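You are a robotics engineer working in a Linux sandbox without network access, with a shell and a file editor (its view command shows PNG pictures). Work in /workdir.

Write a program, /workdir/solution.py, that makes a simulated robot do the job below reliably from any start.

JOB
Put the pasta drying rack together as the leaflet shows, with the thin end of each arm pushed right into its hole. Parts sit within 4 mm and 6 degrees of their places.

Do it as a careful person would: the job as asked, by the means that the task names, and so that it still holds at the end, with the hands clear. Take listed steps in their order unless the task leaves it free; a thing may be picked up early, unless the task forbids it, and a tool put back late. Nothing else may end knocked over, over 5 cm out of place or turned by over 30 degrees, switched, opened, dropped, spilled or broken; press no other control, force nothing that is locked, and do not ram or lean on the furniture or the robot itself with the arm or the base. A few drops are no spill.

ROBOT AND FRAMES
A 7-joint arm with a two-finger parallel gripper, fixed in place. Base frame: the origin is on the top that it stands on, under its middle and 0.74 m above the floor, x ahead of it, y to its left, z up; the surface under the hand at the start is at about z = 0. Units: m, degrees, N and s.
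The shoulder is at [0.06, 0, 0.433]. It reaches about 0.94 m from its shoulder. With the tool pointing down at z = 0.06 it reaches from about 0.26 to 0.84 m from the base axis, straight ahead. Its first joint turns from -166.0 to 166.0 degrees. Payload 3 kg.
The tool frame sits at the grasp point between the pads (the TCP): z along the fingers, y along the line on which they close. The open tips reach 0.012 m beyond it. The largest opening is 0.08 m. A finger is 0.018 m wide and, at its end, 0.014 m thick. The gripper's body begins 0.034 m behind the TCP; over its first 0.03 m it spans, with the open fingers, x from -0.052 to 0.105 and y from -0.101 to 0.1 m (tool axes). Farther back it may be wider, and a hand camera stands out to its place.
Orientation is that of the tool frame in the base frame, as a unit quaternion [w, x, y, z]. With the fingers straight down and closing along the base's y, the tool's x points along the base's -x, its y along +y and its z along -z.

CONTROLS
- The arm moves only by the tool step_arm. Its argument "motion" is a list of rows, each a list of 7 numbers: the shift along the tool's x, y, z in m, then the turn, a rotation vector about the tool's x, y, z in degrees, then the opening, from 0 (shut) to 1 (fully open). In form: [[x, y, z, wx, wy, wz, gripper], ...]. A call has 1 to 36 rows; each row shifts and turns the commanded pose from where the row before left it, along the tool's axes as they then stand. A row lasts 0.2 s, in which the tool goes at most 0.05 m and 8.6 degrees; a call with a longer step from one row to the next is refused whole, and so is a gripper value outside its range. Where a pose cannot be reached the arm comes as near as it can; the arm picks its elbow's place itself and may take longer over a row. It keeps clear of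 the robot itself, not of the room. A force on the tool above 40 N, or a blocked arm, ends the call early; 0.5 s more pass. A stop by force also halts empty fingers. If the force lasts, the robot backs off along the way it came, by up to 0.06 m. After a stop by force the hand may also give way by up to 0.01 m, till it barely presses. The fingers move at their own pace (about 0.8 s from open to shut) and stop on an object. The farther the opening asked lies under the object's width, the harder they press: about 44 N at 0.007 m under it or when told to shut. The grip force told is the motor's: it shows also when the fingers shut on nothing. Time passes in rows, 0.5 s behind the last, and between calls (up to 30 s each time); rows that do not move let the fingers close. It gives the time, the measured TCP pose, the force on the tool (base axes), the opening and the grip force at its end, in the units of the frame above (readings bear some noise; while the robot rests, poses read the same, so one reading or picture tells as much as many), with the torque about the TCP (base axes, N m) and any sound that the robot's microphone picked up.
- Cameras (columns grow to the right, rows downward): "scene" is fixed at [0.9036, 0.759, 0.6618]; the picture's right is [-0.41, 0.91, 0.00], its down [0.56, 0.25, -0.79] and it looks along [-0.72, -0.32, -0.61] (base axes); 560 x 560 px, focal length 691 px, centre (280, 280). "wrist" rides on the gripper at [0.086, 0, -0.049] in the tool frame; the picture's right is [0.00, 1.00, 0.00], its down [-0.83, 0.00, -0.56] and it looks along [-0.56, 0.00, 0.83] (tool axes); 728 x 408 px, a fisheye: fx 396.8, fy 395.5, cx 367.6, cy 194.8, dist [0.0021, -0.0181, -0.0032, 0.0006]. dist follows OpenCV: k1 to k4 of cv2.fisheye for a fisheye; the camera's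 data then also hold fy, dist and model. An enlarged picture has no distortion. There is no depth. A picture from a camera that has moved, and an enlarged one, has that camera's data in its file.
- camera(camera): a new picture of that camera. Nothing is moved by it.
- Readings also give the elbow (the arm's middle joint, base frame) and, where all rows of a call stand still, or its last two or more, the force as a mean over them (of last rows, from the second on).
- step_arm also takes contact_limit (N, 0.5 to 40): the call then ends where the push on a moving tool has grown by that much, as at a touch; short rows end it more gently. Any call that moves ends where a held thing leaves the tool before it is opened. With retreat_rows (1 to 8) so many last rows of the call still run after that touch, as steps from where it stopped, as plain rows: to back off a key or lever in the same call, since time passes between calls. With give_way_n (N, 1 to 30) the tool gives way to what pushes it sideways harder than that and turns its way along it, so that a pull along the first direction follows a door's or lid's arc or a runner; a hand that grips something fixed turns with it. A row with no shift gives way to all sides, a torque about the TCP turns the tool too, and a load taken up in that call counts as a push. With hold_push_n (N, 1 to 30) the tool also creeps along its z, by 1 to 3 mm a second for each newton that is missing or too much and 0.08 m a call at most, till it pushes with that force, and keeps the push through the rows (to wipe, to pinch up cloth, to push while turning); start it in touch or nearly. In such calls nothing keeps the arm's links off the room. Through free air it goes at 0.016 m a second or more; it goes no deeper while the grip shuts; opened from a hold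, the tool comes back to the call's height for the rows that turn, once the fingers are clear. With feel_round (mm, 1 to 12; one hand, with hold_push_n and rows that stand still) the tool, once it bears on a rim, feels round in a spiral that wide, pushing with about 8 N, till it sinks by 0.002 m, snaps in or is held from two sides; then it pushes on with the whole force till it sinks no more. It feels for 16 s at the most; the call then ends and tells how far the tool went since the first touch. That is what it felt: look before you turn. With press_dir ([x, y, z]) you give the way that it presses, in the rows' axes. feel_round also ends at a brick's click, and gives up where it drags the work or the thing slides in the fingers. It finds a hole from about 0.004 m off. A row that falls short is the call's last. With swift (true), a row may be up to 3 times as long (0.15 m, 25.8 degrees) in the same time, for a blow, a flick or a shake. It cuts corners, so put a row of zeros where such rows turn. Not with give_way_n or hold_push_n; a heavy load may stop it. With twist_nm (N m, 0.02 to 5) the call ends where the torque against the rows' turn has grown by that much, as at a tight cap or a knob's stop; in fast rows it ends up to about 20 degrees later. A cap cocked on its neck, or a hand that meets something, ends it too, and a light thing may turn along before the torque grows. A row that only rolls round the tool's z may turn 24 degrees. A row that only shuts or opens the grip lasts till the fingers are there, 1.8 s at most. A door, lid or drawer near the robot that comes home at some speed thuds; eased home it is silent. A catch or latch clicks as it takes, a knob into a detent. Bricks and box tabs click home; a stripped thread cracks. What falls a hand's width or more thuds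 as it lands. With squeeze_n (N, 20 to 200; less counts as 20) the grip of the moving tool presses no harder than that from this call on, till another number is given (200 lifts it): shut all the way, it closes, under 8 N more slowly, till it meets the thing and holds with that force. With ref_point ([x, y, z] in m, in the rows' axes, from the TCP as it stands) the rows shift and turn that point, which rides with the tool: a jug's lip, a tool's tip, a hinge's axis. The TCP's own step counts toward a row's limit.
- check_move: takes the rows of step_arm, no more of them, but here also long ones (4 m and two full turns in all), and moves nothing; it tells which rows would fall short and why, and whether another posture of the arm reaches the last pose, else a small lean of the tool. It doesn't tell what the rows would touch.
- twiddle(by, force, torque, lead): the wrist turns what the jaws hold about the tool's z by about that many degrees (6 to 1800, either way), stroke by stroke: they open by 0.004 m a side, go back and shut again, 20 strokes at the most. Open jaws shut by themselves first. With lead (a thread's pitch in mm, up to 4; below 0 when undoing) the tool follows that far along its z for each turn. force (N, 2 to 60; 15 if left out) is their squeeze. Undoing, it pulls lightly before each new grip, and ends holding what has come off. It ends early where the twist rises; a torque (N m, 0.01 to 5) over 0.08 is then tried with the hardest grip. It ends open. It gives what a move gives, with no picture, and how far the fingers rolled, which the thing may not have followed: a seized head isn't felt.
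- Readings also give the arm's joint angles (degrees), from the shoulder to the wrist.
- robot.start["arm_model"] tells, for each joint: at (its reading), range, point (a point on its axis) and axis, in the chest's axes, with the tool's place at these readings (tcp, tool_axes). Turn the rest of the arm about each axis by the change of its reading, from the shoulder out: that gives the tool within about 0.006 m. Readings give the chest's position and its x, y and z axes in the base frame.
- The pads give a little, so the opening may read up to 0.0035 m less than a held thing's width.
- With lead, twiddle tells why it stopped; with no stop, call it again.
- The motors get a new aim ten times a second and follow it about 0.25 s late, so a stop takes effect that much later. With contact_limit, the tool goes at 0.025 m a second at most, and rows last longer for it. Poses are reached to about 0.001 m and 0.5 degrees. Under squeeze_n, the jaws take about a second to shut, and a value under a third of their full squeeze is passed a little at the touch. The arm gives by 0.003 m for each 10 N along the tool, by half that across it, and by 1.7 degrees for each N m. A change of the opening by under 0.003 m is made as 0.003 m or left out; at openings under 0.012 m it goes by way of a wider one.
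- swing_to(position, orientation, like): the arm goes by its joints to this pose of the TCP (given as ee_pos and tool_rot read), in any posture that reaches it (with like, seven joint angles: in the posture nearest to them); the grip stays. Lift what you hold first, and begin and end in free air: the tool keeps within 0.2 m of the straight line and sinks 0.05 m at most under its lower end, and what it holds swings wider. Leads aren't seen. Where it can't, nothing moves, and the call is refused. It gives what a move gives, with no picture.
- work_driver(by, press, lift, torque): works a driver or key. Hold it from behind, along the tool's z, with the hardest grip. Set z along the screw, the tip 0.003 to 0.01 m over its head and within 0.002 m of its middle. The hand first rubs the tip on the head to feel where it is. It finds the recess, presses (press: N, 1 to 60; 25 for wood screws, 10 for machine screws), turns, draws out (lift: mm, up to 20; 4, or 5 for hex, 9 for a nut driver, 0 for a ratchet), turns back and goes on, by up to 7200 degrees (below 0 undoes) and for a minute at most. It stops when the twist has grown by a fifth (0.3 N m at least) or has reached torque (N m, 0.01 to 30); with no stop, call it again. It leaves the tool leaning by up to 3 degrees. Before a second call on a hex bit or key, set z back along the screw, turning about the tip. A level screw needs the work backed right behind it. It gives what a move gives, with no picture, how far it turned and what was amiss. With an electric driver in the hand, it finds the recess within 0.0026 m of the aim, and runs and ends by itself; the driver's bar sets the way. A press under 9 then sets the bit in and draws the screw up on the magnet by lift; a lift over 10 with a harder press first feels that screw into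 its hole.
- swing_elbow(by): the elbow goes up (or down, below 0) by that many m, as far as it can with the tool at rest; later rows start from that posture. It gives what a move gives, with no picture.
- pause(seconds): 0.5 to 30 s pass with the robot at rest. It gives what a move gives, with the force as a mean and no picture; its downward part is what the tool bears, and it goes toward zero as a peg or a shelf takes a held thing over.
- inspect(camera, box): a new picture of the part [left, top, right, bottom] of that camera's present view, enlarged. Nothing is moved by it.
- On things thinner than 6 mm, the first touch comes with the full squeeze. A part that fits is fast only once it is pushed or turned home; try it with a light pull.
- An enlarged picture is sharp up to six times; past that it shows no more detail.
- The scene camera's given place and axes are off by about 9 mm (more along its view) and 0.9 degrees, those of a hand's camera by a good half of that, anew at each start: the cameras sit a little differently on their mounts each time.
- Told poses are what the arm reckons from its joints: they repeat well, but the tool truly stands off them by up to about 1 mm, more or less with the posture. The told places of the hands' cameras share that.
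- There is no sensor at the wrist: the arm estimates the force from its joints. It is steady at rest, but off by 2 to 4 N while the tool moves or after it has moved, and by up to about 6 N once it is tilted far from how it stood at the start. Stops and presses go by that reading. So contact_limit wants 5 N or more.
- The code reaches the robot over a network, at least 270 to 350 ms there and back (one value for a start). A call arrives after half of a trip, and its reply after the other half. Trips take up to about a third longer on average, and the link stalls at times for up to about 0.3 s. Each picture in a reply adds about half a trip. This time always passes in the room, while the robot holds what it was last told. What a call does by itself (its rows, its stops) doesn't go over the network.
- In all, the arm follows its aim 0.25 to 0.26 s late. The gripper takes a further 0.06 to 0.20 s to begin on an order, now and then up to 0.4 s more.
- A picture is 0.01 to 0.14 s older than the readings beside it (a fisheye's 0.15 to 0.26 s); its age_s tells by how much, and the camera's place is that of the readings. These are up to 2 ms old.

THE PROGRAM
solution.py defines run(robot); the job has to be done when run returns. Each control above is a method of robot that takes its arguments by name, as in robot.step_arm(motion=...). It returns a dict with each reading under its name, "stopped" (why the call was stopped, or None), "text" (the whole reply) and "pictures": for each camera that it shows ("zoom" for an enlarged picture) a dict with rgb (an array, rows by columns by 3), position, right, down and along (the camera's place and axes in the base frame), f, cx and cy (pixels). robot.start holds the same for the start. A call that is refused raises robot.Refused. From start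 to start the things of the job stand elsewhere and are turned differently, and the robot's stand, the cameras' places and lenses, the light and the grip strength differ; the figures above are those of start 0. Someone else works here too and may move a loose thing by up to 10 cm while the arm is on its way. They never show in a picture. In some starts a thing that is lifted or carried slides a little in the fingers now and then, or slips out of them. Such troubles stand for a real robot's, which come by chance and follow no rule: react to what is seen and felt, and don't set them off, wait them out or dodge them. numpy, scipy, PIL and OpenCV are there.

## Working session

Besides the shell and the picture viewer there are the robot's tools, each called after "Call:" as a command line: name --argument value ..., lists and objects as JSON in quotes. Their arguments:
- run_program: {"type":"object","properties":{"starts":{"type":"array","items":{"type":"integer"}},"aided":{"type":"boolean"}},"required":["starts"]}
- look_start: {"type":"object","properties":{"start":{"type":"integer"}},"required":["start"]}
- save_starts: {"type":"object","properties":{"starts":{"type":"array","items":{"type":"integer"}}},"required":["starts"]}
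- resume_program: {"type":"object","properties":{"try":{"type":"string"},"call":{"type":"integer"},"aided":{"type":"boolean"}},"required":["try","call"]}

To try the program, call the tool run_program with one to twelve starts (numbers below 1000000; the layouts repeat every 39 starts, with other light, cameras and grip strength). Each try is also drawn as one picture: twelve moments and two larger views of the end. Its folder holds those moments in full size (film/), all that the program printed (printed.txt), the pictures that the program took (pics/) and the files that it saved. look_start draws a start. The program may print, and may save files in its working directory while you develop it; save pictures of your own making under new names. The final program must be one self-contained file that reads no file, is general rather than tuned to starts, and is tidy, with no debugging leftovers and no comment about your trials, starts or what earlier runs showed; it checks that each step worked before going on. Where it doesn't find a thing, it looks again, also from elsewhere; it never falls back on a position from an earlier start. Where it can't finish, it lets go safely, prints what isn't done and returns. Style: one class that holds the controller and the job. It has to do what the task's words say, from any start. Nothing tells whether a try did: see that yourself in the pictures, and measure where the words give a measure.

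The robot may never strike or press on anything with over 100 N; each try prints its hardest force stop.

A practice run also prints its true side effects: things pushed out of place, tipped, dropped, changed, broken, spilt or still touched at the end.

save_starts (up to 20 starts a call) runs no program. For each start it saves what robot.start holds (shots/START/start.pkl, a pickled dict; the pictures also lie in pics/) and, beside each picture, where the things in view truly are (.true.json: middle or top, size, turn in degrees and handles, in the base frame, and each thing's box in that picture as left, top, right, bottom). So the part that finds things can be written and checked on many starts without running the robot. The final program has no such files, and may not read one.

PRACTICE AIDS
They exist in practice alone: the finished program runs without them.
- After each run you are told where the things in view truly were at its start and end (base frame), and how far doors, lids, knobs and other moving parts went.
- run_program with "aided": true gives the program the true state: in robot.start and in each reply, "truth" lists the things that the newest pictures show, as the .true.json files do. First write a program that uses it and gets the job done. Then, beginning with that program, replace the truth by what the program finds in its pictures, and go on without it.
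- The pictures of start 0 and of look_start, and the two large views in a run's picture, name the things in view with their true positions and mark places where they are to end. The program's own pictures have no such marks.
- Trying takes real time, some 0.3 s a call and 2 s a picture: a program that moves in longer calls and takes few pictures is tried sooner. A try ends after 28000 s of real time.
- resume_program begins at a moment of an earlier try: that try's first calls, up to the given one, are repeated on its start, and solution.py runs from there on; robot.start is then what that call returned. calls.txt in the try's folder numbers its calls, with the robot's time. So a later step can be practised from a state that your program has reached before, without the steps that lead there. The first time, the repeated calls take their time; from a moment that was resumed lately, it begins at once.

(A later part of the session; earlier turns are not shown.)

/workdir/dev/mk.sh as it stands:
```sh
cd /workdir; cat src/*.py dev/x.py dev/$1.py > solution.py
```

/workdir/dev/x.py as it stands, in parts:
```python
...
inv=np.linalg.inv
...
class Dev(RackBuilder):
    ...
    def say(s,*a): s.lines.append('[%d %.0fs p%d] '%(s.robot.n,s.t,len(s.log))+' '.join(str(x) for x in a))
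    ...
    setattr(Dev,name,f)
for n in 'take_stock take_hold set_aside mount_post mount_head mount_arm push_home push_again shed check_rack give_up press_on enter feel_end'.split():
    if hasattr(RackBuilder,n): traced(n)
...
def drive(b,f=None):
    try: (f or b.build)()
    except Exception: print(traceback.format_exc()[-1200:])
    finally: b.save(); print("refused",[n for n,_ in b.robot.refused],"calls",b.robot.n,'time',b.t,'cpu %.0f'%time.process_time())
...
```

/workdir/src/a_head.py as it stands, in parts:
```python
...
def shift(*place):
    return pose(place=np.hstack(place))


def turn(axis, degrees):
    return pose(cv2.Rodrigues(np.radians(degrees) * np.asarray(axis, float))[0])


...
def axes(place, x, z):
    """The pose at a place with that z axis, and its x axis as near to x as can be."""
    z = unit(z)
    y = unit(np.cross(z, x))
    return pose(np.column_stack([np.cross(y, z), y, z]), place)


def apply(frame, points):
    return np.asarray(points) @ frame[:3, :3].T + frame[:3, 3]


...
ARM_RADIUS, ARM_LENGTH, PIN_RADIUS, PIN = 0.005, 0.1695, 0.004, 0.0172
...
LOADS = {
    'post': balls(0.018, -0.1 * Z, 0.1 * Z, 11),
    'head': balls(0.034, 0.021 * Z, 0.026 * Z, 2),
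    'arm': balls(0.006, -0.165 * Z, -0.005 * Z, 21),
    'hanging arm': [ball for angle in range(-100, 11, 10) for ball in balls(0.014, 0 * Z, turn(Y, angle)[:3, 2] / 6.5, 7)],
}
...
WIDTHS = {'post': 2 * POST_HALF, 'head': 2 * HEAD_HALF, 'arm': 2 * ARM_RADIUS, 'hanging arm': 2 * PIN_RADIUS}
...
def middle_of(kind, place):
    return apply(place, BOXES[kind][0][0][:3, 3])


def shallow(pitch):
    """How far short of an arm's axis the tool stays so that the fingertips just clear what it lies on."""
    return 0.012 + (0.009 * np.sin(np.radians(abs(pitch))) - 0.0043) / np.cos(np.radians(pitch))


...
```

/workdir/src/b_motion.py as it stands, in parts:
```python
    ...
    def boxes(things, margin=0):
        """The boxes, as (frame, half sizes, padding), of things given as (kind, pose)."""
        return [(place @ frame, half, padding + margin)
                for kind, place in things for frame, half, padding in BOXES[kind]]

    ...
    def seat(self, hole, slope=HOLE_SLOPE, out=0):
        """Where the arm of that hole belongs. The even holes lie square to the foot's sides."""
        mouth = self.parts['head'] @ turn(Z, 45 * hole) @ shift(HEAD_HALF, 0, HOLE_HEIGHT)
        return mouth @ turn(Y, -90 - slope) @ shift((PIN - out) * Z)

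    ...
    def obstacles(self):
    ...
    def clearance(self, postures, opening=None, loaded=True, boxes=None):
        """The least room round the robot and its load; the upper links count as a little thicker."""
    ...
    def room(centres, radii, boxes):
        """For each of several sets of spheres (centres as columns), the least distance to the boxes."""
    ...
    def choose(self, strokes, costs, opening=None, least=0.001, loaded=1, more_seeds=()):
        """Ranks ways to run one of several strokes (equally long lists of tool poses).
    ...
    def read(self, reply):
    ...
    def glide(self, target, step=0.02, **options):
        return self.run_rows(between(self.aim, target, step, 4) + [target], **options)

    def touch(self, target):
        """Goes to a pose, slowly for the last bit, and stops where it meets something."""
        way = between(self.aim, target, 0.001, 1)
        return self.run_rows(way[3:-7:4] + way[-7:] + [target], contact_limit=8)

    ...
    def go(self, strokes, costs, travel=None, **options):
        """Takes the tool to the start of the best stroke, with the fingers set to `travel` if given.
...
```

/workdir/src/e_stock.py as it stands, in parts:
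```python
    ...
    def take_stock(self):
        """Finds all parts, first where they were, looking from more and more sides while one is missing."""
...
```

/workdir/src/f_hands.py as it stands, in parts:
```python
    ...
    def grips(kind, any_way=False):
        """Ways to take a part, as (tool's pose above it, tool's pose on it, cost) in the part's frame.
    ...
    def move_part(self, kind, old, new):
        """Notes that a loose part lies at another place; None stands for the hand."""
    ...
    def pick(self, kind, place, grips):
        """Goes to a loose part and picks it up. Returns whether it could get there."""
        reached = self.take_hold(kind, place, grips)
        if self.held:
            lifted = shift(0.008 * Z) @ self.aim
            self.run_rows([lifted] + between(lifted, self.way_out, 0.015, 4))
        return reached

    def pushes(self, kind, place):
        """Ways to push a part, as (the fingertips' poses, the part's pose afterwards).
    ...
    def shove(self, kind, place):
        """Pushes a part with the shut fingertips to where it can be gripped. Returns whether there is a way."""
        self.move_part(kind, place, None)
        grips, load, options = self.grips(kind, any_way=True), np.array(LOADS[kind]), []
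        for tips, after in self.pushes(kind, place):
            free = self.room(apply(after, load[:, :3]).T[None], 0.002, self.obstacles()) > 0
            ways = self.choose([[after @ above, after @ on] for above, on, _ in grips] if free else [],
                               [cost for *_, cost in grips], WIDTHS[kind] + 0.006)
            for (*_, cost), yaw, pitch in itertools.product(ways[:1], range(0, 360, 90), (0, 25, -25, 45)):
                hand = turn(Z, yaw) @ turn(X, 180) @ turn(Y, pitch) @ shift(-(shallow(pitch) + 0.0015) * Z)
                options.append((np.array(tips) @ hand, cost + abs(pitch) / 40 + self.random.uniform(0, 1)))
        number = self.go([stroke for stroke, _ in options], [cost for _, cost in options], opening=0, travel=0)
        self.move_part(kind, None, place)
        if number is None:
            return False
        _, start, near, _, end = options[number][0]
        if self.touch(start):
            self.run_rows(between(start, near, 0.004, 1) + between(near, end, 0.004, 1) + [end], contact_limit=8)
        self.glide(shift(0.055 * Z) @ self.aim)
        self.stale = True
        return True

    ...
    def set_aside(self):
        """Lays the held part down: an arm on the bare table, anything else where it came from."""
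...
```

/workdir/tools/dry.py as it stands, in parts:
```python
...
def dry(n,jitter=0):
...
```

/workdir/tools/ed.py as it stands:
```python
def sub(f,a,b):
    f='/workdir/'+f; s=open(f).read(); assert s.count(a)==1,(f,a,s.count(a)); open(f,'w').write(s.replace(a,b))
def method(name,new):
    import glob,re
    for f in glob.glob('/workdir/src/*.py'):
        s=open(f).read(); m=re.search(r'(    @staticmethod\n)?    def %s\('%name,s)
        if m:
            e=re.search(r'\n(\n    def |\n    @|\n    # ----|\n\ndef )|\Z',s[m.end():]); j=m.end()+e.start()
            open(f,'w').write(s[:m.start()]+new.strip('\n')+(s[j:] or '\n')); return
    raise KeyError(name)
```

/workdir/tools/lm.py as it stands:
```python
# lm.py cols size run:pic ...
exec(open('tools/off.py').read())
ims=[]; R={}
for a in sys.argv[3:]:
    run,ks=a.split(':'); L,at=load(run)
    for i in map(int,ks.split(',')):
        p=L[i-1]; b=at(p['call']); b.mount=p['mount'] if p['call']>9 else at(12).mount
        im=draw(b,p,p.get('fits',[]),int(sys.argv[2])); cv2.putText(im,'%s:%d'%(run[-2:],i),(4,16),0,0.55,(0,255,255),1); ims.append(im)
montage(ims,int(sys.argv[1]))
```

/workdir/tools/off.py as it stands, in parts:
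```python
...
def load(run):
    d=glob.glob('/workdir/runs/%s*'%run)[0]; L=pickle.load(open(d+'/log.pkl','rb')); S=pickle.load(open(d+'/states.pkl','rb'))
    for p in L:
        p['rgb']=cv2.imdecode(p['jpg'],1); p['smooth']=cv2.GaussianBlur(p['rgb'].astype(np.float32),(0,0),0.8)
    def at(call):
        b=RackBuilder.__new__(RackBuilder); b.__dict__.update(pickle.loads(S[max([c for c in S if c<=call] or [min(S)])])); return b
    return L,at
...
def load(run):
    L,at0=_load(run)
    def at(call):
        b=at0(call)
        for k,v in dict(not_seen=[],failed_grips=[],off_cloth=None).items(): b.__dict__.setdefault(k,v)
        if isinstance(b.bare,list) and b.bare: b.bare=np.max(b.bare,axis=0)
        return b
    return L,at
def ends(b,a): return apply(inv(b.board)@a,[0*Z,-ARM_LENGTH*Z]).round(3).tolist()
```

```bash
cd /workdir && cat > /tmp/t8.py <<'E'
exec(open('tools/dry.py').read().split("if __name__")[0])
for n,x,y,z,way in ((0,0.21,0.011,0.017,0),(5,0.21,0.011,0.017,0),(22,-0.21,-0.079,0.017,0),(4,0.1,-0.155,0.005,0),(22,0.093,-0.05,0.017,90)):
    b=dry(n); b.filled={0,2,4,6}; b.loose_arms=[]; P=b.board@shift(x,y,z)@turn(Z,way)@axes(X*ARM_LENGTH/2,Z,X); grips=b.grips('arm',True); load=np.array(LOADS['arm']); print(n,x,y)
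    for tips,after in b.pushes('arm',P):
        free=b.room(apply(after,load[:,:3]).T[None],0.002,b.obstacles())>0
        if not free: continue
        ways=b.choose([[after@a,after@o] for a,o,_ in grips],[c for *_,c in grips],0.016)
        st=[np.array(tips)@turn(Z,yaw)@turn(X,180)@turn(Y,p)@shift(-(shallow(p)+0.0015)*Z) for yaw in range(0,360,90) for p in (0,25,-25,45)]
        print('  ',ends(b,after),len(ways),len(b.choose(st,[0]*16,0)))
E
python /tmp/t8.py
```

```text
0 0.21 0.011
   [[0.295, -0.029, 0.017], [0.125, -0.029, 0.017]] 0 0
   [[0.295, 0.051, 0.017], [0.125, 0.051, 0.017]] 0 0
   [[0.344, 0.011, 0.017], [0.176, 0.039, 0.017]] 0 0
   [[0.324, 0.011, 0.017], [0.156, 0.033, 0.017]] 0 0
5 0.21 0.011
   [[0.295, -0.029, 0.017], [0.125, -0.029, 0.017]] 0 0
   [[0.295, 0.051, 0.017], [0.125, 0.051, 0.017]] 46 0
   [[0.264, 0.033, 0.017], [0.096, 0.011, 0.017]] 0 0
   [[0.344, 0.011, 0.017], [0.176, 0.039, 0.017]] 5 0
   [[0.324, 0.011, 0.017], [0.156, 0.033, 0.017]] 2 0
22 -0.21 -0.079
   [[-0.125, -0.119, 0.017], [-0.295, -0.119, 0.017]] 0 0
   [[-0.125, -0.039, 0.017], [-0.295, -0.039, 0.017]] 13 0
   [[-0.176, -0.051, 0.017], [-0.344, -0.079, 0.017]] 0 0
   [[-0.156, -0.057, 0.017], [-0.324, -0.079, 0.017]] 0 0
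   [[-0.096, -0.079, 0.017], [-0.264, -0.057, 0.017]] 3 0
4 0.1 -0.155
   [[0.185, -0.195, 0.005], [0.015, -0.195, 0.005]] 11 0
   [[0.134, -0.183, 0.005], [-0.034, -0.155, 0.005]] 5 0
   [[0.154, -0.177, 0.005], [-0.014, -0.155, 0.005]] 1 0
   [[0.234, -0.155, 0.005], [0.066, -0.183, 0.005]] 0 0
   [[0.214, -0.155, 0.005], [0.046, -0.177, 0.005]] 0 0
22 0.093 -0.05
   [[0.121, -0.016, 0.017], [0.093, -0.184, 0.017]] 33 0
   [[0.115, 0.004, 0.017], [0.093, -0.164, 0.017]] 11 0
   [[0.093, 0.084, 0.017], [0.121, -0.084, 0.017]] 0 0
   [[0.093, 0.064, 0.017], [0.115, -0.104, 0.017]] 0 0
```

```bash
cd /workdir && python - <<'E'
exec(open('tools/ed.py').read())
sub('src/f_hands.py',"        for tips, after in self.pushes(kind, place):","        for rank, (tips, after) in enumerate(self.pushes(kind, place)):")
sub('src/f_hands.py',"cost + abs(pitch) / 40 + self.random.uniform(0, 1)))","cost + (rank > 1) + abs(pitch) / 40 + self.random.random()))")
sub('src/f_hands.py',"(0, 25, -25, 45)):","(0, 25, -25, 45, 60)):")
sub('dev/x.py',"push_again shed","push_again shove shed")
E
cat > dev/shove.py <<'E'
class Bad(Dev):
    stage=0
    def side_push(s,kind,place,sign,far):
        s.move_part(kind,place,None); m=middle_of(kind,place); d=sign*s.board[:3,1]; F=axes(m,d,Z); h=WIDTHS[kind]/2
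        st=[[F@shift(t)@turn(Z,yaw)@turn(X,180)@turn(Y,p)@shift(-(shallow(p)+0.0015)*Z) for t in((-h-0.03,0,0.055),(-h-0.03,0,0))] for yaw in(0,180) for p in (0,25,-25)]
        n=s.go(st,[0,1,1,0,1,1],opening=0,travel=0); s.say('BAD push',n)
        if n is not None:
            s.touch(st[n][1]); s.glide(shift(d*(far+0.021))@s.aim,0.004,contact_limit=7); s.glide(shift(-0.01*d)@s.aim); s.glide(shift(0.06*Z)@s.aim)
        s.move_part(kind,None,place); s.stale=True
    def advance(s):
        if s.stage==0 and not s.stale:
            s.stage=1
        if s.stage==0:
            s.take_stock(); s.stage=1; s.side_push('post',s.parts['post'],1,0.038)
        if s.stage==1 and 'head' in s.fixed and not s.held and not s.stale and len(s.filled)>=2:
            arm=max(s.loose_arms,key=lambda a:-abs(abs(apply(inv(s.board),middle_of('arm',a))[0])-0.19)-abs(apply(inv(s.board),middle_of('arm',a))[1]+0.05))
            s.pick('arm',arm,s.grips('arm',True))
            if s.held:
                s.stage=2; sp=[(s.board@shift(x,-0.2,ARM_RADIUS)@turn(Z,w)@axes(X*ARM_LENGTH/2,Z,X),0) for x in (0.15,-0.15,0.2,-0.2) for w in (0,180)]
                s.free_spots=lambda:sp; s.set_aside(); del s.free_spots
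                s.side_push('arm',s.loose_arms[-1],1,0.046)
        if s.stage==2 and len(s.filled)>=3: s.say('END'); return True
        return super().advance()
def run(robot): drive(Bad(robot))
E
sh dev/mk.sh shove
```

```text
(no output)
```

Call:
run_program --starts '[9,22,26,13]' --aided true

```text
start 9: the program ran to its end; ended at 531 s after 196 calls; force stops 0; side effects: none; picture: runs/043_start9/film.png
truly, at the start (base frame, m): rack foot middle [0.561, -0.217, 0.029], turned -45.0 degrees; rack post middle [0.55, 0.013, 0.025], turned 44.0 degrees; rack head middle [0.767, -0.214, 0.036], turned -48.0 degrees; rack arm middle [0.462, -0.112, 0.029], turned -135.0 degrees; rack arm middle [0.43, -0.08, 0.029], turned -135.0 degrees; rack arm middle [0.398, -0.048, 0.029], turned -135.0 degrees; rack arm middle [0.366, -0.017, 0.029], turned -135.0 degrees; rack arm middle [0.668, -0.316, 0.029], turned -135.0 degrees; rack arm middle [0.7, -0.348, 0.029], turned -135.0 degrees; rack arm middle [0.732, -0.379, 0.029], turned -135.0 degrees; rack arm middle [0.764, -0.411, 0.029], turned -135.0 degrees; drying rack board middle [0.597, -0.181, 0.014], turned -45.0 degrees; drying rack leaflet middle [0.65, 0.162, 0.133], turned -47.0 degrees
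truly, at the end (base frame, m): rack foot middle [0.561, -0.217, 0.029], turned -45.0 degrees; rack post middle [0.561, -0.217, 0.136], turned 45.0 degrees; rack head middle [0.561, -0.217, 0.25], turned -45.0 degrees; rack arm middle [0.492, -0.147, 0.262], turned 135.0 degrees; rack arm middle [0.381, -0.185, 0.005], turned 135.0 degrees; rack arm middle [0.398, -0.048, 0.029], turned -135.0 degrees; rack arm middle [0.366, -0.017, 0.029], turned -135.0 degrees; rack arm middle [0.668, -0.316, 0.029], turned -135.0 degrees; rack arm middle [0.631, -0.148, 0.262], turned 44.0 degrees; rack arm middle [0.494, -0.288, 0.262], turned -133.0 degrees; rack arm middle [0.569, -0.534, 0.005], turned -20.0 degrees; drying rack board middle [0.597, -0.182, 0.014], turned -45.0 degrees; drying rack leaflet middle [0.65, 0.162, 0.133], turned -47.0 degrees
[86] The arm slipped out of the fingers.
The rack is put together.
refused [] calls 196 time 530.7 cpu 143

start 22: the program ran to its end; ended at 1972 s after 638 calls; force stops 0; side effects: none; picture: runs/043_start22/film.png
truly, at the start (base frame, m): rack foot middle [0.526, 0.242, 0.029], turned 1.0 degrees; rack post middle [0.354, 0.395, 0.025], turned 86.0 degrees; rack head middle [0.598, 0.403, 0.036], turned 168.0 degrees; rack arm middle [0.382, 0.245, 0.029], turned -89.0 degrees; rack arm middle [0.337, 0.244, 0.029], turned -89.0 degrees; rack arm middle [0.292, 0.244, 0.029], turned -89.0 degrees; rack arm middle [0.247, 0.243, 0.029], turned -89.0 degrees; rack arm middle [0.672, 0.248, 0.029], turned -89.0 degrees; rack arm middle [0.717, 0.249, 0.029], turned -89.0 degrees; rack arm middle [0.762, 0.249, 0.029], turned -89.0 degrees; rack arm middle [0.807, 0.25, 0.029], turned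 -89.0 degrees; drying rack board middle [0.526, 0.292, 0.014], turned 1.0 degrees; drying rack leaflet middle [0.229, 0.577, 0.133], turned 1.0 degrees
truly, at the end (base frame, m): rack foot middle [0.518, 0.293, 0.029], turned 27.0 degrees; rack post middle [0.518, 0.293, 0.136], turned 117.0 degrees; rack head middle [0.518, 0.293, 0.25], turned 118.0 degrees; rack arm middle [0.604, 0.339, 0.262], turned 28.0 degrees; rack arm middle [0.378, 0.125, 0.005], turned -180.0 degrees; rack arm middle [0.291, 0.244, 0.029], turned -89.0 degrees; rack arm middle [0.247, 0.243, 0.029], turned -89.0 degrees; rack arm middle [0.672, 0.248, 0.029], turned -89.0 degrees; rack arm middle [0.716, 0.248, 0.029], turned -89.0 degrees; rack arm middle [0.437, 0.43, 0.017], turned 44.0 degrees; rack arm middle [0.752, 0.002, 0.005], turned -180.0 degrees; drying rack board middle [0.526, 0.292, 0.014], turned 1.0 degrees
[211] The post slipped out of the fingers.
[237] The post isn't where it was.
[262] The post isn't where it was.
[284] The post can't be taken.
[306] The post can't be taken.
[357] The post didn't stay in its place.
[380] The post can't be taken.
[564] The arm slipped out of the fingers.
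Not done: 7 of the 8 arms are not seen right in their holes.
refused [] calls 638 time 1971.5 cpu 776

start 26: the program ran to its end; ended at 652 s after 239 calls; force stops 0; side effects: none; picture: runs/043_start26/film.png
truly, at the start (base frame, m): rack foot middle [0.158, -0.49, 0.029], turned 102.0 degrees; rack post middle [0.282, -0.325, 0.025], turned -42.0 degrees; rack head middle [0.325, -0.566, 0.036], turned -91.0 degrees; rack arm middle [0.133, -0.357, 0.029], turned -177.0 degrees; rack arm middle [0.131, -0.312, 0.029], turned -177.0 degrees; rack arm middle [0.129, -0.267, 0.029], turned -177.0 degrees; rack arm middle [0.127, -0.222, 0.029], turned -177.0 degrees; rack arm middle [0.146, -0.647, 0.029], turned -177.0 degrees; rack arm middle [0.148, -0.692, 0.029], turned -177.0 degrees; rack arm middle [0.15, -0.737, 0.029], turned -177.0 degrees; rack arm middle [0.153, -0.782, 0.029], turned -177.0 degrees; drying rack board middle [0.185, -0.499, 0.014], turned -87.0 degrees; drying rack leaflet middle [0.474, -0.278, 0.133], turned -92.0 degrees
truly, at the end (base frame, m): rack foot middle [0.158, -0.49, 0.029], turned 102.0 degrees; rack post middle [0.158, -0.49, 0.136], turned 12.0 degrees; rack head middle [0.158, -0.489, 0.25], turned -78.0 degrees; rack arm middle [0.062, -0.51, 0.262], turned -168.0 degrees; rack arm middle [0.253, -0.468, 0.262], turned 13.0 degrees; rack arm middle [-0.106, -0.602, 0.005], turned 92.0 degrees; rack arm middle [0.137, -0.394, 0.262], turned 102.0 degrees; rack arm middle [-0.148, -0.65, 0.005], turned 92.0 degrees; rack arm middle [0.002, -0.661, 0.005], turned -87.0 degrees; rack arm middle [0.15, -0.737, 0.029], turned -177.0 degrees; rack arm middle [-0.159, -0.425, 0.005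], turned -87.0 degrees; drying rack board middle [0.185, -0.5, 0.014], turned -87.0 degrees; drying rack leaflet middle [0.474, -0.278, 0.133], turned -92.0 degrees
The rack is put together.
refused [] calls 239 time 651.0 cpu 194

start 13: the program ran to its end; ended at 1144 s after 387 calls; force stops 0; side effects: none; picture: runs/043_start13/film.png
truly, at the start (base frame, m): rack foot middle [0.146, -0.491, 0.029], turned -89.0 degrees; rack post middle [0.299, -0.319, 0.025], turned -5.0 degrees; rack head middle [0.306, -0.547, 0.036], turned 117.0 degrees; rack arm middle [0.15, -0.347, 0.029], turned -179.0 degrees; rack arm middle [0.149, -0.302, 0.029], turned -179.0 degrees; rack arm middle [0.149, -0.257, 0.029], turned -179.0 degrees; rack arm middle [0.148, -0.212, 0.029], turned -179.0 degrees; rack arm middle [0.153, -0.637, 0.029], turned -179.0 degrees; rack arm middle [0.153, -0.682, 0.029], turned -179.0 degrees; rack arm middle [0.154, -0.727, 0.029], turned -179.0 degrees; rack arm middle [0.154, -0.772, 0.029], turned -179.0 degrees; drying rack board middle [0.196, -0.491, 0.014], turned -89.0 degrees; drying rack leaflet middle [0.482, -0.234, 0.133], turned -90.0 degrees; green t-shirt middle [0.483, -0.64, 0.032], its own corners (two of the hem, then the upper outer ends) [[0.404, -0.645, 0.001], [0.476, -0.636, 0.001], [0.533, -0.739, 0.001], [0.428, -0.564, 0.001]], the middle of its top edge [0.567, -0.663, 0.005], 21% lying open
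truly, at the end (base frame, m): rack foot middle [0.146, -0.491, 0.029], turned -89.0 degrees; rack post middle [0.146, -0.491, 0.136], turned 90.0 degrees; rack head middle [0.146, -0.491, 0.25], turned 90.0 degrees; rack arm middle [-0.144, -0.664, 0.005], turned -90.0 degrees; rack arm middle [0.04, -0.341, 0.005], turned 91.0 degrees; rack arm middle [0.149, -0.256, 0.029], turned -179.0 degrees; rack arm middle [0.15, -0.211, 0.029], turned -180.0 degrees; rack arm middle [0.153, -0.636, 0.029], turned -179.0 degrees; rack arm middle [0.048, -0.491, 0.262], turned 180.0 degrees; rack arm middle [0.151, -0.394, 0.262], turned 86.0 degrees; rack arm middle [0.244, -0.489, 0.262], turned 1.0 degrees; drying rack board middle [0.196, -0.491, 0.014], turned -89.0 degrees
[70] The head isn't where it was.
[87] The head slipped out of the fingers.
[120] The post isn't where it was.
[166] The post isn't where it was.
[187] The head isn't where it was.
[230] The arm slipped out of the fingers.
[277] The arm slipped out of the fingers.
The rack is put together.
refused [] calls 387 time 1142.9 cpu 437
```

```bash
cd /workdir && grep -v "   fit\|   arm \|depth\|check_rack" runs/043_start22/trace.txt | sed 's/ mount .*//' | cut -c1-170 | head -150
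```

```text
[0 0s p0] take_stock
[8 14s p4]    stock ['foot', 'post', 'head'] 8 fixed set() set()
[10 30s p4] BAD push 3
[14 42s p4] take_stock
[21 55s p7]    stock ['foot', 'head', 'post'] 8 fixed set() set()
[21 55s p7] take_hold post
[21 55s p7]    held False 0.08 None [-0.17  0.14  0.03]
[21 55s p7] shove post
[26 79s p7] take_stock
[33 92s p10]    stock ['foot', 'head', 'post'] 8 fixed set() set()
[33 92s p10] take_hold post
[33 92s p10]    held False 0.0794 None [-0.13  0.14  0.03]
[33 92s p10] shove post
[39 117s p10] take_stock
[47 132s p13]    stock ['foot', 'head', 'post'] 8 fixed set() set()
[47 132s p13] take_hold post
[53 150s p14]    held True 0.0257 [19.  0. 14.  0. 66.  0.] [-0.13  0.1   0.03]
[54 152s p14] mount_post
[59 161s p16] feel_end
[61 168s p16]    stop stopped in row 18: the force on the tool changed by as much as was ask z 183.9 F [0.8, -2.2, 3.7] w 0.0257 
[62 170s p16]    grip [19.2  0.  14.4  0.  66.1  0. ]
[62 170s p16] press_on
[64 176s p16]    stop stopped in row 21: the force on the tool changed by as much as was ask z 160.0 F [1.4, -1.2, 5.8] w 0.0257 
[70 186s p17] take_hold head
[76 200s p18]    held True 0.0577 [ -0.   0.  31. 180.   0.  -0.] [0.07 0.11 0.04]
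[77 202s p18] mount_head
[80 206s p19] press_on
[82 214s p19]    stop stopped in row 22: the force on the tool changed by as much as was ask z 257.3 F [1.7, 0.0, 1.3] w 0.0577 
[87 221s p20]    plan [ 0.23 -0.04]>2 [-0.14 -0.04]>4 [ 0.14 -0.04]>6 [ 0.19 -0.04]>0 [-0.23 -0.04]>3 [-0.19 -0.04]>1 [-0.28 -0.04]>7 [ 0.28 -0.04]>5*
[87 221s p20] take_hold arm
[94 259s p21]    held True 0.0084 [104.   0.  28.   0.  80.   0.] [ 0.28 -0.04  0.03]
[95 261s p21] set_aside
[104 284s p22]    plan [-0.14 -0.04]>2 [ 0.14 -0.04]>6 [ 0.23 -0.04]>4 [ 0.19 -0.04]>0 [-0.19 -0.04]>3 [-0.23 -0.04]>5 [-0.28 -0.04]>1 [ 0.22 -0.3 ]>7
[104 284s p22] take_hold arm
[111 310s p23]    held True 0.009 [62.  0. 24.  0. 72.  0.] [-0.14 -0.04  0.03]
[112 312s p23] mount_arm
[116 319s p24] enter 2 0 0
[119 328s p25]    entered True
[119 328s p25] push_home 2
[125 340s p27]    plan [ 0.23 -0.04]>4 [ 0.19 -0.04]>6 [ 0.14 -0.04]>0 [-0.19 -0.04]>3 [-0.23 -0.04]>1 [-0.28 -0.04]>5 [ 0.22 -0.3 ]>7
[125 340s p27] take_hold arm
[131 362s p28]    held True 0.009 [62.  0. 23.  0. 72.  0.] [ 0.23 -0.04  0.03]
[132 364s p28] mount_arm
[135 372s p29] mount_arm
[137 376s p30] enter 4 0 0
[140 384s p31]    entered True
[140 384s p31] push_home 4
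[146 396s p33] take_hold arm
[153 418s p34]    held True 0.0087 [-75.   0. -27. 154.   0. -93.] [-0.19 -0.04  0.03]
[154 420s p34] set_aside
[167 443s p35] BAD push 0
[171 455s p35] take_stock
[173 460s p35]    stop  z 355.2 F [-0.2, 2.3, -0.7] w 0.08 ['heard: thud']
[202 547s p47]    stock ['foot', 'post'] 8 fixed set() set()
[202 547s p47] take_hold post
[205 558s p48]    held True 0.044 None [ 0.12 -0.02  0.06]
[205 558s p48] take_hold post
[210 569s p49]    held True 0.0257 [19.  0. 14.  0. 66.  0.] [ 0.12 -0.02  0.06]
[211 571s p49]    stop stopped in row 5: the held thing left the tool; the commanded pose is  z 111.8 F [-0.6, 0.2, -0.9] w 0.0 
[211 571s p49] SETBACK The post slipped out of the fingers.
[211 571s p49] take_stock
[234 656s p59]    stock ['foot', 'post'] 8 fixed set() set()
[234 656s p59] take_hold post
[237 666s p60] SETBACK The post isn't where it was.
[237 666s p60] take_stock
[259 743s p70]    stock ['foot', 'post'] 8 fixed set() set()
[259 743s p70] take_hold post
[262 753s p71] SETBACK The post isn't where it was.
[262 753s p71] take_stock
[284 839s p81]    stock ['foot'] 8 fixed set() set()
[284 839s p81] SETBACK The post can't be taken.
[284 839s p81] take_stock
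[306 940s p91]    stock ['foot'] 8 fixed set() set()
[306 940s p91] SETBACK The post can't be taken.
[306 940s p91] take_stock
[328 1024s p101]    stock ['foot', 'post'] 8 fixed set() set()
[328 1024s p101] take_hold post
[334 1041s p102]    held True 0.0257 [19.  0. 15.  0. 66.  0.] [ 0.1  -0.03  0.06]
[335 1043s p102] mount_post
[339 1054s p103]    stop  z 234.6 F [0.9, -1.9, 1.1] w 0.0257 ['heard: thud']
[340 1054s p104] feel_end
[342 1066s p104]    stop stopped in row 34: the force on the tool changed by as much as was ask z 150.8 F [2.4, -0.3, 2.1] w 0.0257 
[343 1067s p104]    grip [-9.6  0.  -2.5  0.  60.5  0. ]
[343 1067s p104] press_on
[345 1073s p104]    stop stopped in row 21: the force on the tool changed by as much as was ask z 127.3 F [1.5, -0.5, -1.2] w 0.0257 
[357 1096s p107] SETBACK The post didn't stay in its place.
[357 1096s p107] take_stock
[380 1181s p117]    stock ['foot'] 8 fixed set() set()
[380 1181s p117] SETBACK The post can't be taken.
[380 1181s p117] take_stock
[389 1205s p121]    stock ['foot', 'head', 'post'] 7 fixed {'post', 'head'} {0}
[389 1205s p121] push_again 0
[389 1205s p121] take_hold arm
[395 1221s p122]    held True 0.009 [62.  0. 24.  0. 72.  0.] [0.08 0.06 0.26]
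[395 1221s p122] push_home 0
[401 1233s p124]    plan [-0.09  0.14]>2 [-0.23 -0.04]>4 [ 0.19 -0.05]>6 [-0.15 -0.16]>5* [-0.28 -0.05]>3 [ 0.14 -0.04]>1 [ 0.22 -0.29]>7
[401 1233s p124] take_hold arm
[401 1233s p124]    held False 0.022 None [-0.15 -0.16  0.01]
[401 1233s p124] shove arm
[407 1275s p124] take_stock
[420 1295s p128]    stock ['foot', 'head', 'post'] 7 fixed {'post', 'head'} {0}
[420 1295s p128]    plan [-0.23 -0.04]>4 [ 0.15 -0.05]>6 [-0.09  0.14]>2 [-0.28 -0.04]>3 [ 0.19 -0.05]>1 [ 0.22 -0.29]>7 [-0.15 -0.16]>5*
[420 1295s p128] take_hold arm
[420 1295s p128]    held False 0.08 None [-0.15 -0.16  0.01]
[420 1295s p128] shove arm
[426 1328s p128] take_stock
[438 1346s p132]    stock ['foot', 'head', 'post'] 7 fixed {'post', 'head'} {0}
[438 1346s p132]    plan [-0.23 -0.04]>6 [ 0.15 -0.05]>2* [ 0.2  -0.05]>4* [-0.28 -0.05]>1 [ 0.22 -0.29]>7 [-0.08  0.14]>3* [-0.15 -0.16]>5*
[438 1346s p132] take_hold arm
[438 1346s p132]    held False 0.0797 None [ 0.15 -0.05  0.01]
[438 1346s p132] take_hold arm
[438 1346s p132]    held False 0.0797 None [ 0.2  -0.05  0.01]
[438 1346s p132] take_hold arm
[443 1373s p133]    held True 0.0223 None [-0.08  0.14  0.02]
[443 1373s p133]    plan [-0.23 -0.04]>4 [ 0.15 -0.05]>6* [-0.09  0.14]>2 [-0.28 -0.05]>3 [ 0.2  -0.05]>5* [ 0.22 -0.29]>1 [-0.15 -0.16]>7*
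[443 1373s p133] take_hold arm
[443 1373s p133]    held False 0.0223 None [ 0.15 -0.05  0.01]
[443 1373s p133] take_hold arm
[443 1373s p133]    held False 0.0223 None [ 0.2  -0.05  0.01]
[443 1373s p133] take_hold arm
[443 1373s p133]    held False 0.0223 None [-0.15 -0.16  0.01]
[443 1373s p133] shove arm
[443 1373s p133] shove arm
[443 1373s p133] shove arm
[449 1410s p133] take_stock
[460 1428s p137]    stock ['foot', 'head', 'post'] 7 fixed {'post', 'head'} {0}
[460 1428s p137]    plan [-0.23 -0.04]>6 [-0.09  0.14]>2 [ 0.15 -0.05]>4* [-0.28 -0.04]>1 [ 0.22 -0.29]>7 [ 0.2  -0.05]>3* [-0.15 -0.16]>5*
[460 1428s p137] take_hold arm
[460 1428s p137]    held False 0.08 None [ 0.15 -0.05  0.01]
[460 1428s p137] take_hold arm
[460 1428s p137]    held False 0.08 None [ 0.2  -0.05  0.01]
[460 1428s p137] take_hold arm
[460 1428s p137]    held False 0.08 None [-0.15 -0.16  0.01]
[460 1428s p137] shove arm
[460 1428s p137] shove arm
[460 1428s p137] shove arm
[464 1457s p137]    stop stopped in row 17: the force on the tool changed by as much as was ask z 20.3 F [0.5, -1.6, 0.8] w 0.0 
[465 1459s p137] take_stock
[477 1478s p141]    stock ['foot', 'head', 'post'] 7 fixed {'post', 'head'} {0}
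[477 1478s p141]    plan [-0.23 -0.04]>4 [-0.09  0.14]>2 [ 0.15 -0.04]>6 [-0.28 -0.04]>1 [ 0.22 -0.29]>7 [ 0.2  -0.05]>3* [-0.15 -0.16]>5*
[477 1478s p141] take_hold arm
[477 1478s p141]    held False 0.08 None [ 0.2  -0.05  0.01]
[477 1478s p141] take_hold arm
[477 1478s p141]    held False 0.08 None [-0.15 -0.17  0.01]
[477 1478s p141] shove arm
[477 1478s p141] shove arm
[481 1507s p141]    stop stopped in row 17: the force on the tool changed by as much as was ask z 20.4 F [-0.5, -0.9, 2.6] w 0.0 
[482 1508s p141] take_stock
[494 1526s p145]    stock ['foot', 'head', 'post'] 7 fixed {'post', 'head'} {0}
[494 1526s p145]    plan [-0.24 -0.05]>4 [ 0.19 -0.05]>6 [-0.09  0.14]>2 [-0.28 -0.05]>3 [ 0.22 -0.29]>1 [ 0.15 -0.04]>7 [-0.15 -0.17]>5*
```

```bash
cd /workdir && for n in 9 26 13; do echo == $n; grep -v "   fit\|   arm \|depth\|check_rack\|enter\|push_home\|stock \[" runs/043_start$n/trace.txt | sed 's/ mount .*//' | cut -c1-130 | grep -i "BAD\|shove\|SETBACK\|held \|stop"; done
```

```text
== 9
[11 33s p4] BAD push 3
[22 58s p7]    held False 0.0801 None [-0.17  0.14  0.03]
[22 58s p7] shove post
[42 118s p11]    held True 0.0255 [19.  0. 14.  0. 66.  0.] [-0.17  0.09  0.03]
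[50 136s p13]    stop stopped in row 18: the force on the tool changed by as much as was ask z 182.7 F [-2.5, 1.5, 0.4] w 0.0255 
[53 144s p13]    stop stopped in row 21: the force on the tool changed by as much as was ask z 158.6 F [-1.9, 0.3, -1.9] w 0.0255 
[65 169s p15]    held True 0.0577 [ -0.   0.  31. 180.   0.  -0.] [0.14 0.1  0.04]
[71 182s p16]    stop stopped in row 22: the force on the tool changed by as much as was ask z 257.3 F [-0.5, -0.8, 1.1] w 0.0577 
[83 231s p18]    held True 0.0084 [154.   0.  37.   0.  80.   0.] [ 0.28 -0.04  0.03]
[86 245s p18]    stop the held thing left the tool; the commanded pose is now the measured o z 237.9 F [-0.2, -0.7, 0.8] w 0.0 
[86 245s p18] SETBACK The arm slipped out of the fingers.
[105 306s p23]    held True 0.0088 [62.  0. 23.  0. 72.  0.] [ 0.23 -0.04  0.03]
[124 355s p28]    held True 0.0088 [62.  0. 23.  0. 72.  0.] [ 0.19 -0.04  0.03]
[143 400s p33]    held True 0.0084 [ -83.    0.   -5.  138.    0. -116.] [-0.19 -0.04  0.03]
[154 420s p34] BAD push 0
[179 492s p39]    held True 0.0088 [62.  0. 23.  0. 72.  0.] [-0.14 -0.04  0.03]
== 26
[11 32s p4] BAD push 3
[23 58s p7]    held False 0.0797 None [-0.17  0.14  0.03]
[23 58s p7] shove post
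[28 81s p7]    stop stopped in row 7: the force on the tool changed by as much as was aske z 37.8 F [1.6, 0.7, 0.6] w 0.0 
[44 116s p11]    held True 0.0259 [20.  0. 11.  0. 76.  0.] [-0.17  0.12  0.03]
[52 134s p13]    stop stopped in row 18: the force on the tool changed by as much as was ask z 183.6 F [3.3, -0.7, 1.7] w 0.0259 
[55 142s p13]    stop stopped in row 20: the force on the tool changed by as much as was ask z 159.6 F [3.1, -1.6, 2.3] w 0.0259 
[68 168s p15]    held True 0.0578 [ -0.   0.  31. 180.   0.   0.] [0.07 0.14 0.04]
[74 181s p16]    stop stopped in row 22: the force on the tool changed by as much as was ask z 257.1 F [0.6, 1.4, 1.9] w 0.0578 
[86 226s p18]    held True 0.0086 [ -83.    0.   -5.  138.    0. -116.] [-0.23 -0.04  0.03]
[101 276s p20]    held True 0.0086 [ -84.    0.   -5.  138.    0. -116.] [ 0.14 -0.04  0.03]
[115 327s p22]    held True 0.0086 [84.  0. 24.  0. 80.  0.] [ 0.28 -0.04  0.03]
[130 378s p24]    held True 0.0086 [-21.   0.   1. 154.   0. -93.] [-0.28 -0.04  0.03]
[147 426s p26]    held True 0.0091 [62.  0. 23.  0. 72.  0.] [-0.19 -0.04  0.03]
[168 482s p31]    held True 0.0091 [62.  0. 24.  0. 72.  0.] [-0.14 -0.04  0.03]
[188 525s p36]    held True 0.0086 [84.  0. 25.  0. 80.  0.] [ 0.19 -0.04  0.03]
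[200 546s p37] BAD push 1
[202 554s p37]    stop stopped in row 13: the force on the tool changed by as much as was ask z 20.3 F [0.9, 1.4, 1.0] w 0.0 
[226 622s p43]    held True 0.0086 [ 65.   0.  -2.   0. 100.   0.] [ 0.   -0.25  0.01]
== 13
[11 34s p4] BAD push 3
[23 60s p7]    held False 0.08 None [-0.17  0.14  0.03]
[23 60s p7] shove post
[28 100s p7]    stop stopped in row 14: the force on the tool changed by as much as was ask z 37.5 F [2.0, -0.9, 0.4] w 0.0 
[47 161s p13]    held True 0.0257 [19.  0. 15.  0. 66.  0.] [-0.17  0.1   0.03]
[55 182s p15]    stop stopped in row 19: the force on the tool changed by as much as was ask z 182.1 F [0.5, -0.7, 0.6] w 0.0257 
[58 187s p15]    stop stopped in row 9: the force on the tool changed by as much as was aske z 182.1 F [1.0, -0.6, 0.9] w 0.0257 
[61 195s p15]    stop stopped in row 21: the force on the tool changed by as much as was ask z 158.4 F [-0.5, -0.2, 0.8] w 0.0257 
[70 212s p17] SETBACK The head isn't where it was.
[86 251s p22]    held True 0.058 [  0.   0.  31. 180.   0.  -0.] [0.06 0.1  0.04]
[87 253s p22]    stop stopped in row 6: the held thing left the tool; the commanded pose is  z 112.3 F [0.2, -1.9, -0.3] w 0.03 
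[87 253s p22] SETBACK The head slipped out of the fingers.
[110 318s p31]    held True 0.058 [ -0.   0.  31. 180.   0.   0.] [0.07 0.09 0.04]
[116 329s p32]    stop stopped in row 10: the force on the tool changed by as much as was ask z 280.4 F [-0.6, -2.3, 1.4] w 0.058 
[120 334s p33] SETBACK The post isn't where it was.
[125 343s p34]    stop stopped in row 2: the force on the tool changed by as much as was aske z 63.4 F [0.8, -1.2, -0.8] w 0.0578 
[156 470s p45]    held True 0.058 [  0.   0.  31. 180.   0.   0.] [0.06 0.09 0.04]
[162 481s p46]    stop stopped in row 10: the force on the tool changed by as much as was ask z 280.0 F [0.1, -2.2, 0.2] w 0.058 
[166 486s p47] SETBACK The post isn't where it was.
[187 530s p53] SETBACK The head isn't where it was.
[212 630s p63]    held True 0.058 [ -0.   0.  31. 180.   0.   1.] [0.06 0.09 0.04]
[218 644s p64]    stop stopped in row 23: the force on the tool changed by as much as was ask z 256.4 F [1.8, -0.2, -1.2] w 0.058 
[229 683s p66]    held True 0.0088 [-21.   0.   1. 154.   0. -93.] [-0.28 -0.05  0.03]
[230 684s p66]    stop stopped in row 5: the held thing left the tool; the commanded pose is  z 85.2 F [-0.3, -1.6, -0.9] w 0.0 
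[230 684s p66] SETBACK The arm slipped out of the fingers.
[244 722s p71]    held True 0.0217 None [ 0.23 -0.05  0.03]
[246 730s p72]    held True 0.0217 None [ 0.28 -0.05  0.03]
[248 739s p73]    held True 0.0217 None [ 0.14 -0.05  0.03]
[250 750s p74]    held True 0.0217 None [ 0.19 -0.05  0.03]
[255 770s p75]    held True 0.0088 [66.  0.  8.  0. 86.  0.] [ 0.24 -0.04  0.03]
[276 842s p81]    held True 0.0088 [-75.   0. -28. 154.   0. -92.] [-0.14 -0.05  0.03]
[277 844s p81]    stop stopped in row 5: the held thing left the tool; the commanded pose is  z 94.4 F [0.7, -0.5, -2.1] w 0.0 
[277 844s p81] SETBACK The arm slipped out of the fingers.
[298 909s p86]    held True 0.009 [-74.   0. -28. 154.   0. -93.] [-0.14 -0.05  0.03]
[316 960s p88]    held True 0.0088 [62.  0. 26.  0. 72.  0.] [ 0.29 -0.04  0.03]
[336 1006s p93]    held True 0.009 [-75.   0. -27. 154.   0. -93.] [-0.19 -0.05  0.03]
[351 1036s p94] BAD push 0
[353 1045s p94]    stop stopped in row 18: the force on the tool changed by as much as was ask z 14.3 F [-1.6, -2.0, -2.3] w 0.0 
[367 1069s p98]    held False 0.0798 None [-0.34 -0.07  0.01]
[367 1069s p98] shove arm
[374 1116s p99]    held True 0.0092 [62.  0. 23.  0. 72.  0.] [ 0.2  -0.04  0.03]
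```

```bash
cd /workdir && cat > /tmp/t9.py <<'E'
exec(open('tools/off.py').read())
L,at=load('043_start22'); S=pickle.load(open('runs/043_start22/states.pkl','rb')); print(sorted(S)[:20])
b=at(171); print(np.degrees(b.joints).round(),apply(inv(b.board),b.tool[:3,3]),b.tool[:3,2],b.filled,b.clearance(b.joints[None]))
for h in b.filled: print(h,ends(b,b.seat(h)),b.clearance(b.joints[None],boxes=b.boxes([('arm',b.seat(h))])))
E
python /tmp/t9.py; sed -n 165,176p runs/043_start22/calls.txt; python tools/lm.py 3 300 043_start22:35,36,37,38,47,48,49,102,121
```

```text
[14, 26, 39, 54, 70, 77, 87, 95, 104, 112, 125, 132, 135, 171, 205, 211, 237, 262, 284, 306]
[ 17.  29.  12. 156.  47.  -8.  70.] [-0.151 -0.178  0.074] [ 0.003  0.003 -1.   ] {2, 4} [-0.029]
2 [[-0.001, -0.039, 0.263], [-0.001, 0.13, 0.269]] [0.14]
4 [[-0.013, -0.051, 0.263], [-0.182, -0.051, 0.268]] [-0.029]
165 439.6 s step_arm
166 441.6 s swing_to
167 443.3 s swing_to
168 448.1 s step_arm
169 452.6 s step_arm
170 453.8 s step_arm
171 455.4 s step_arm
172 457.5 s step_arm
173 459.9 s swing_to
174 461.5 s swing_to
175 461.8 s camera
176 464.5 s swing_to
```

View /workdir/out/a.png

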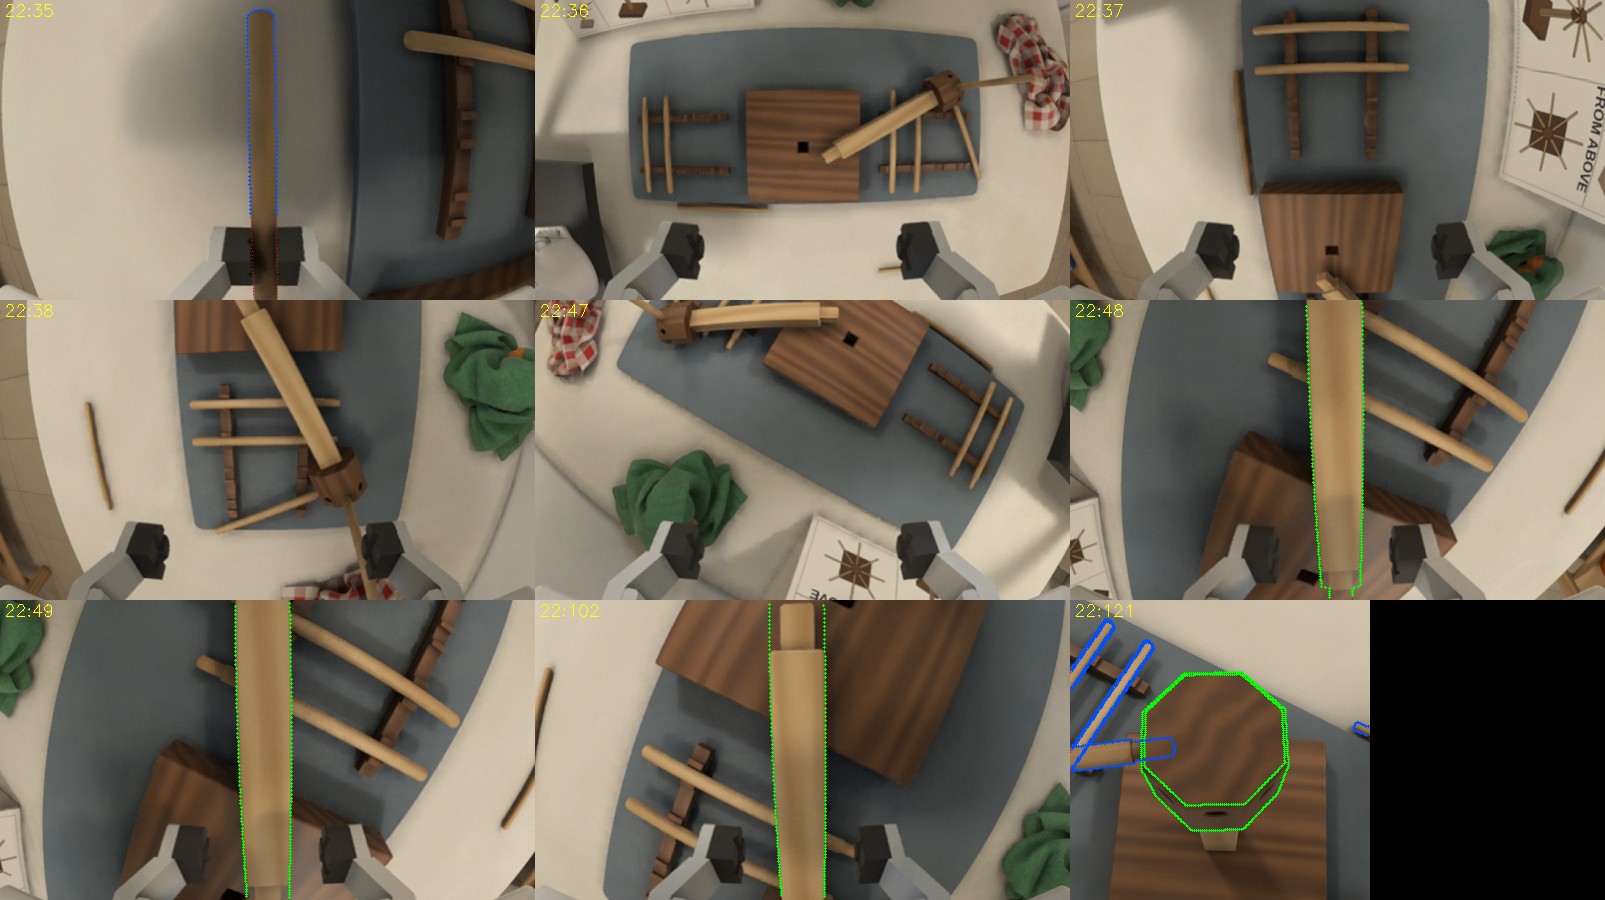

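```bash
cd /workdir && sed -n '/^\[65 /,/^\[225 /p' runs/043_start13/trace.txt | grep -v "take_stock arm\|measure_head" | sed 's/ mount .*//' | cut -c1-150 | head -90; python tools/lm.py 3 300 043_start13:17,22,31,32,33,34,46,47,53,64
```

```text
(no output)
```

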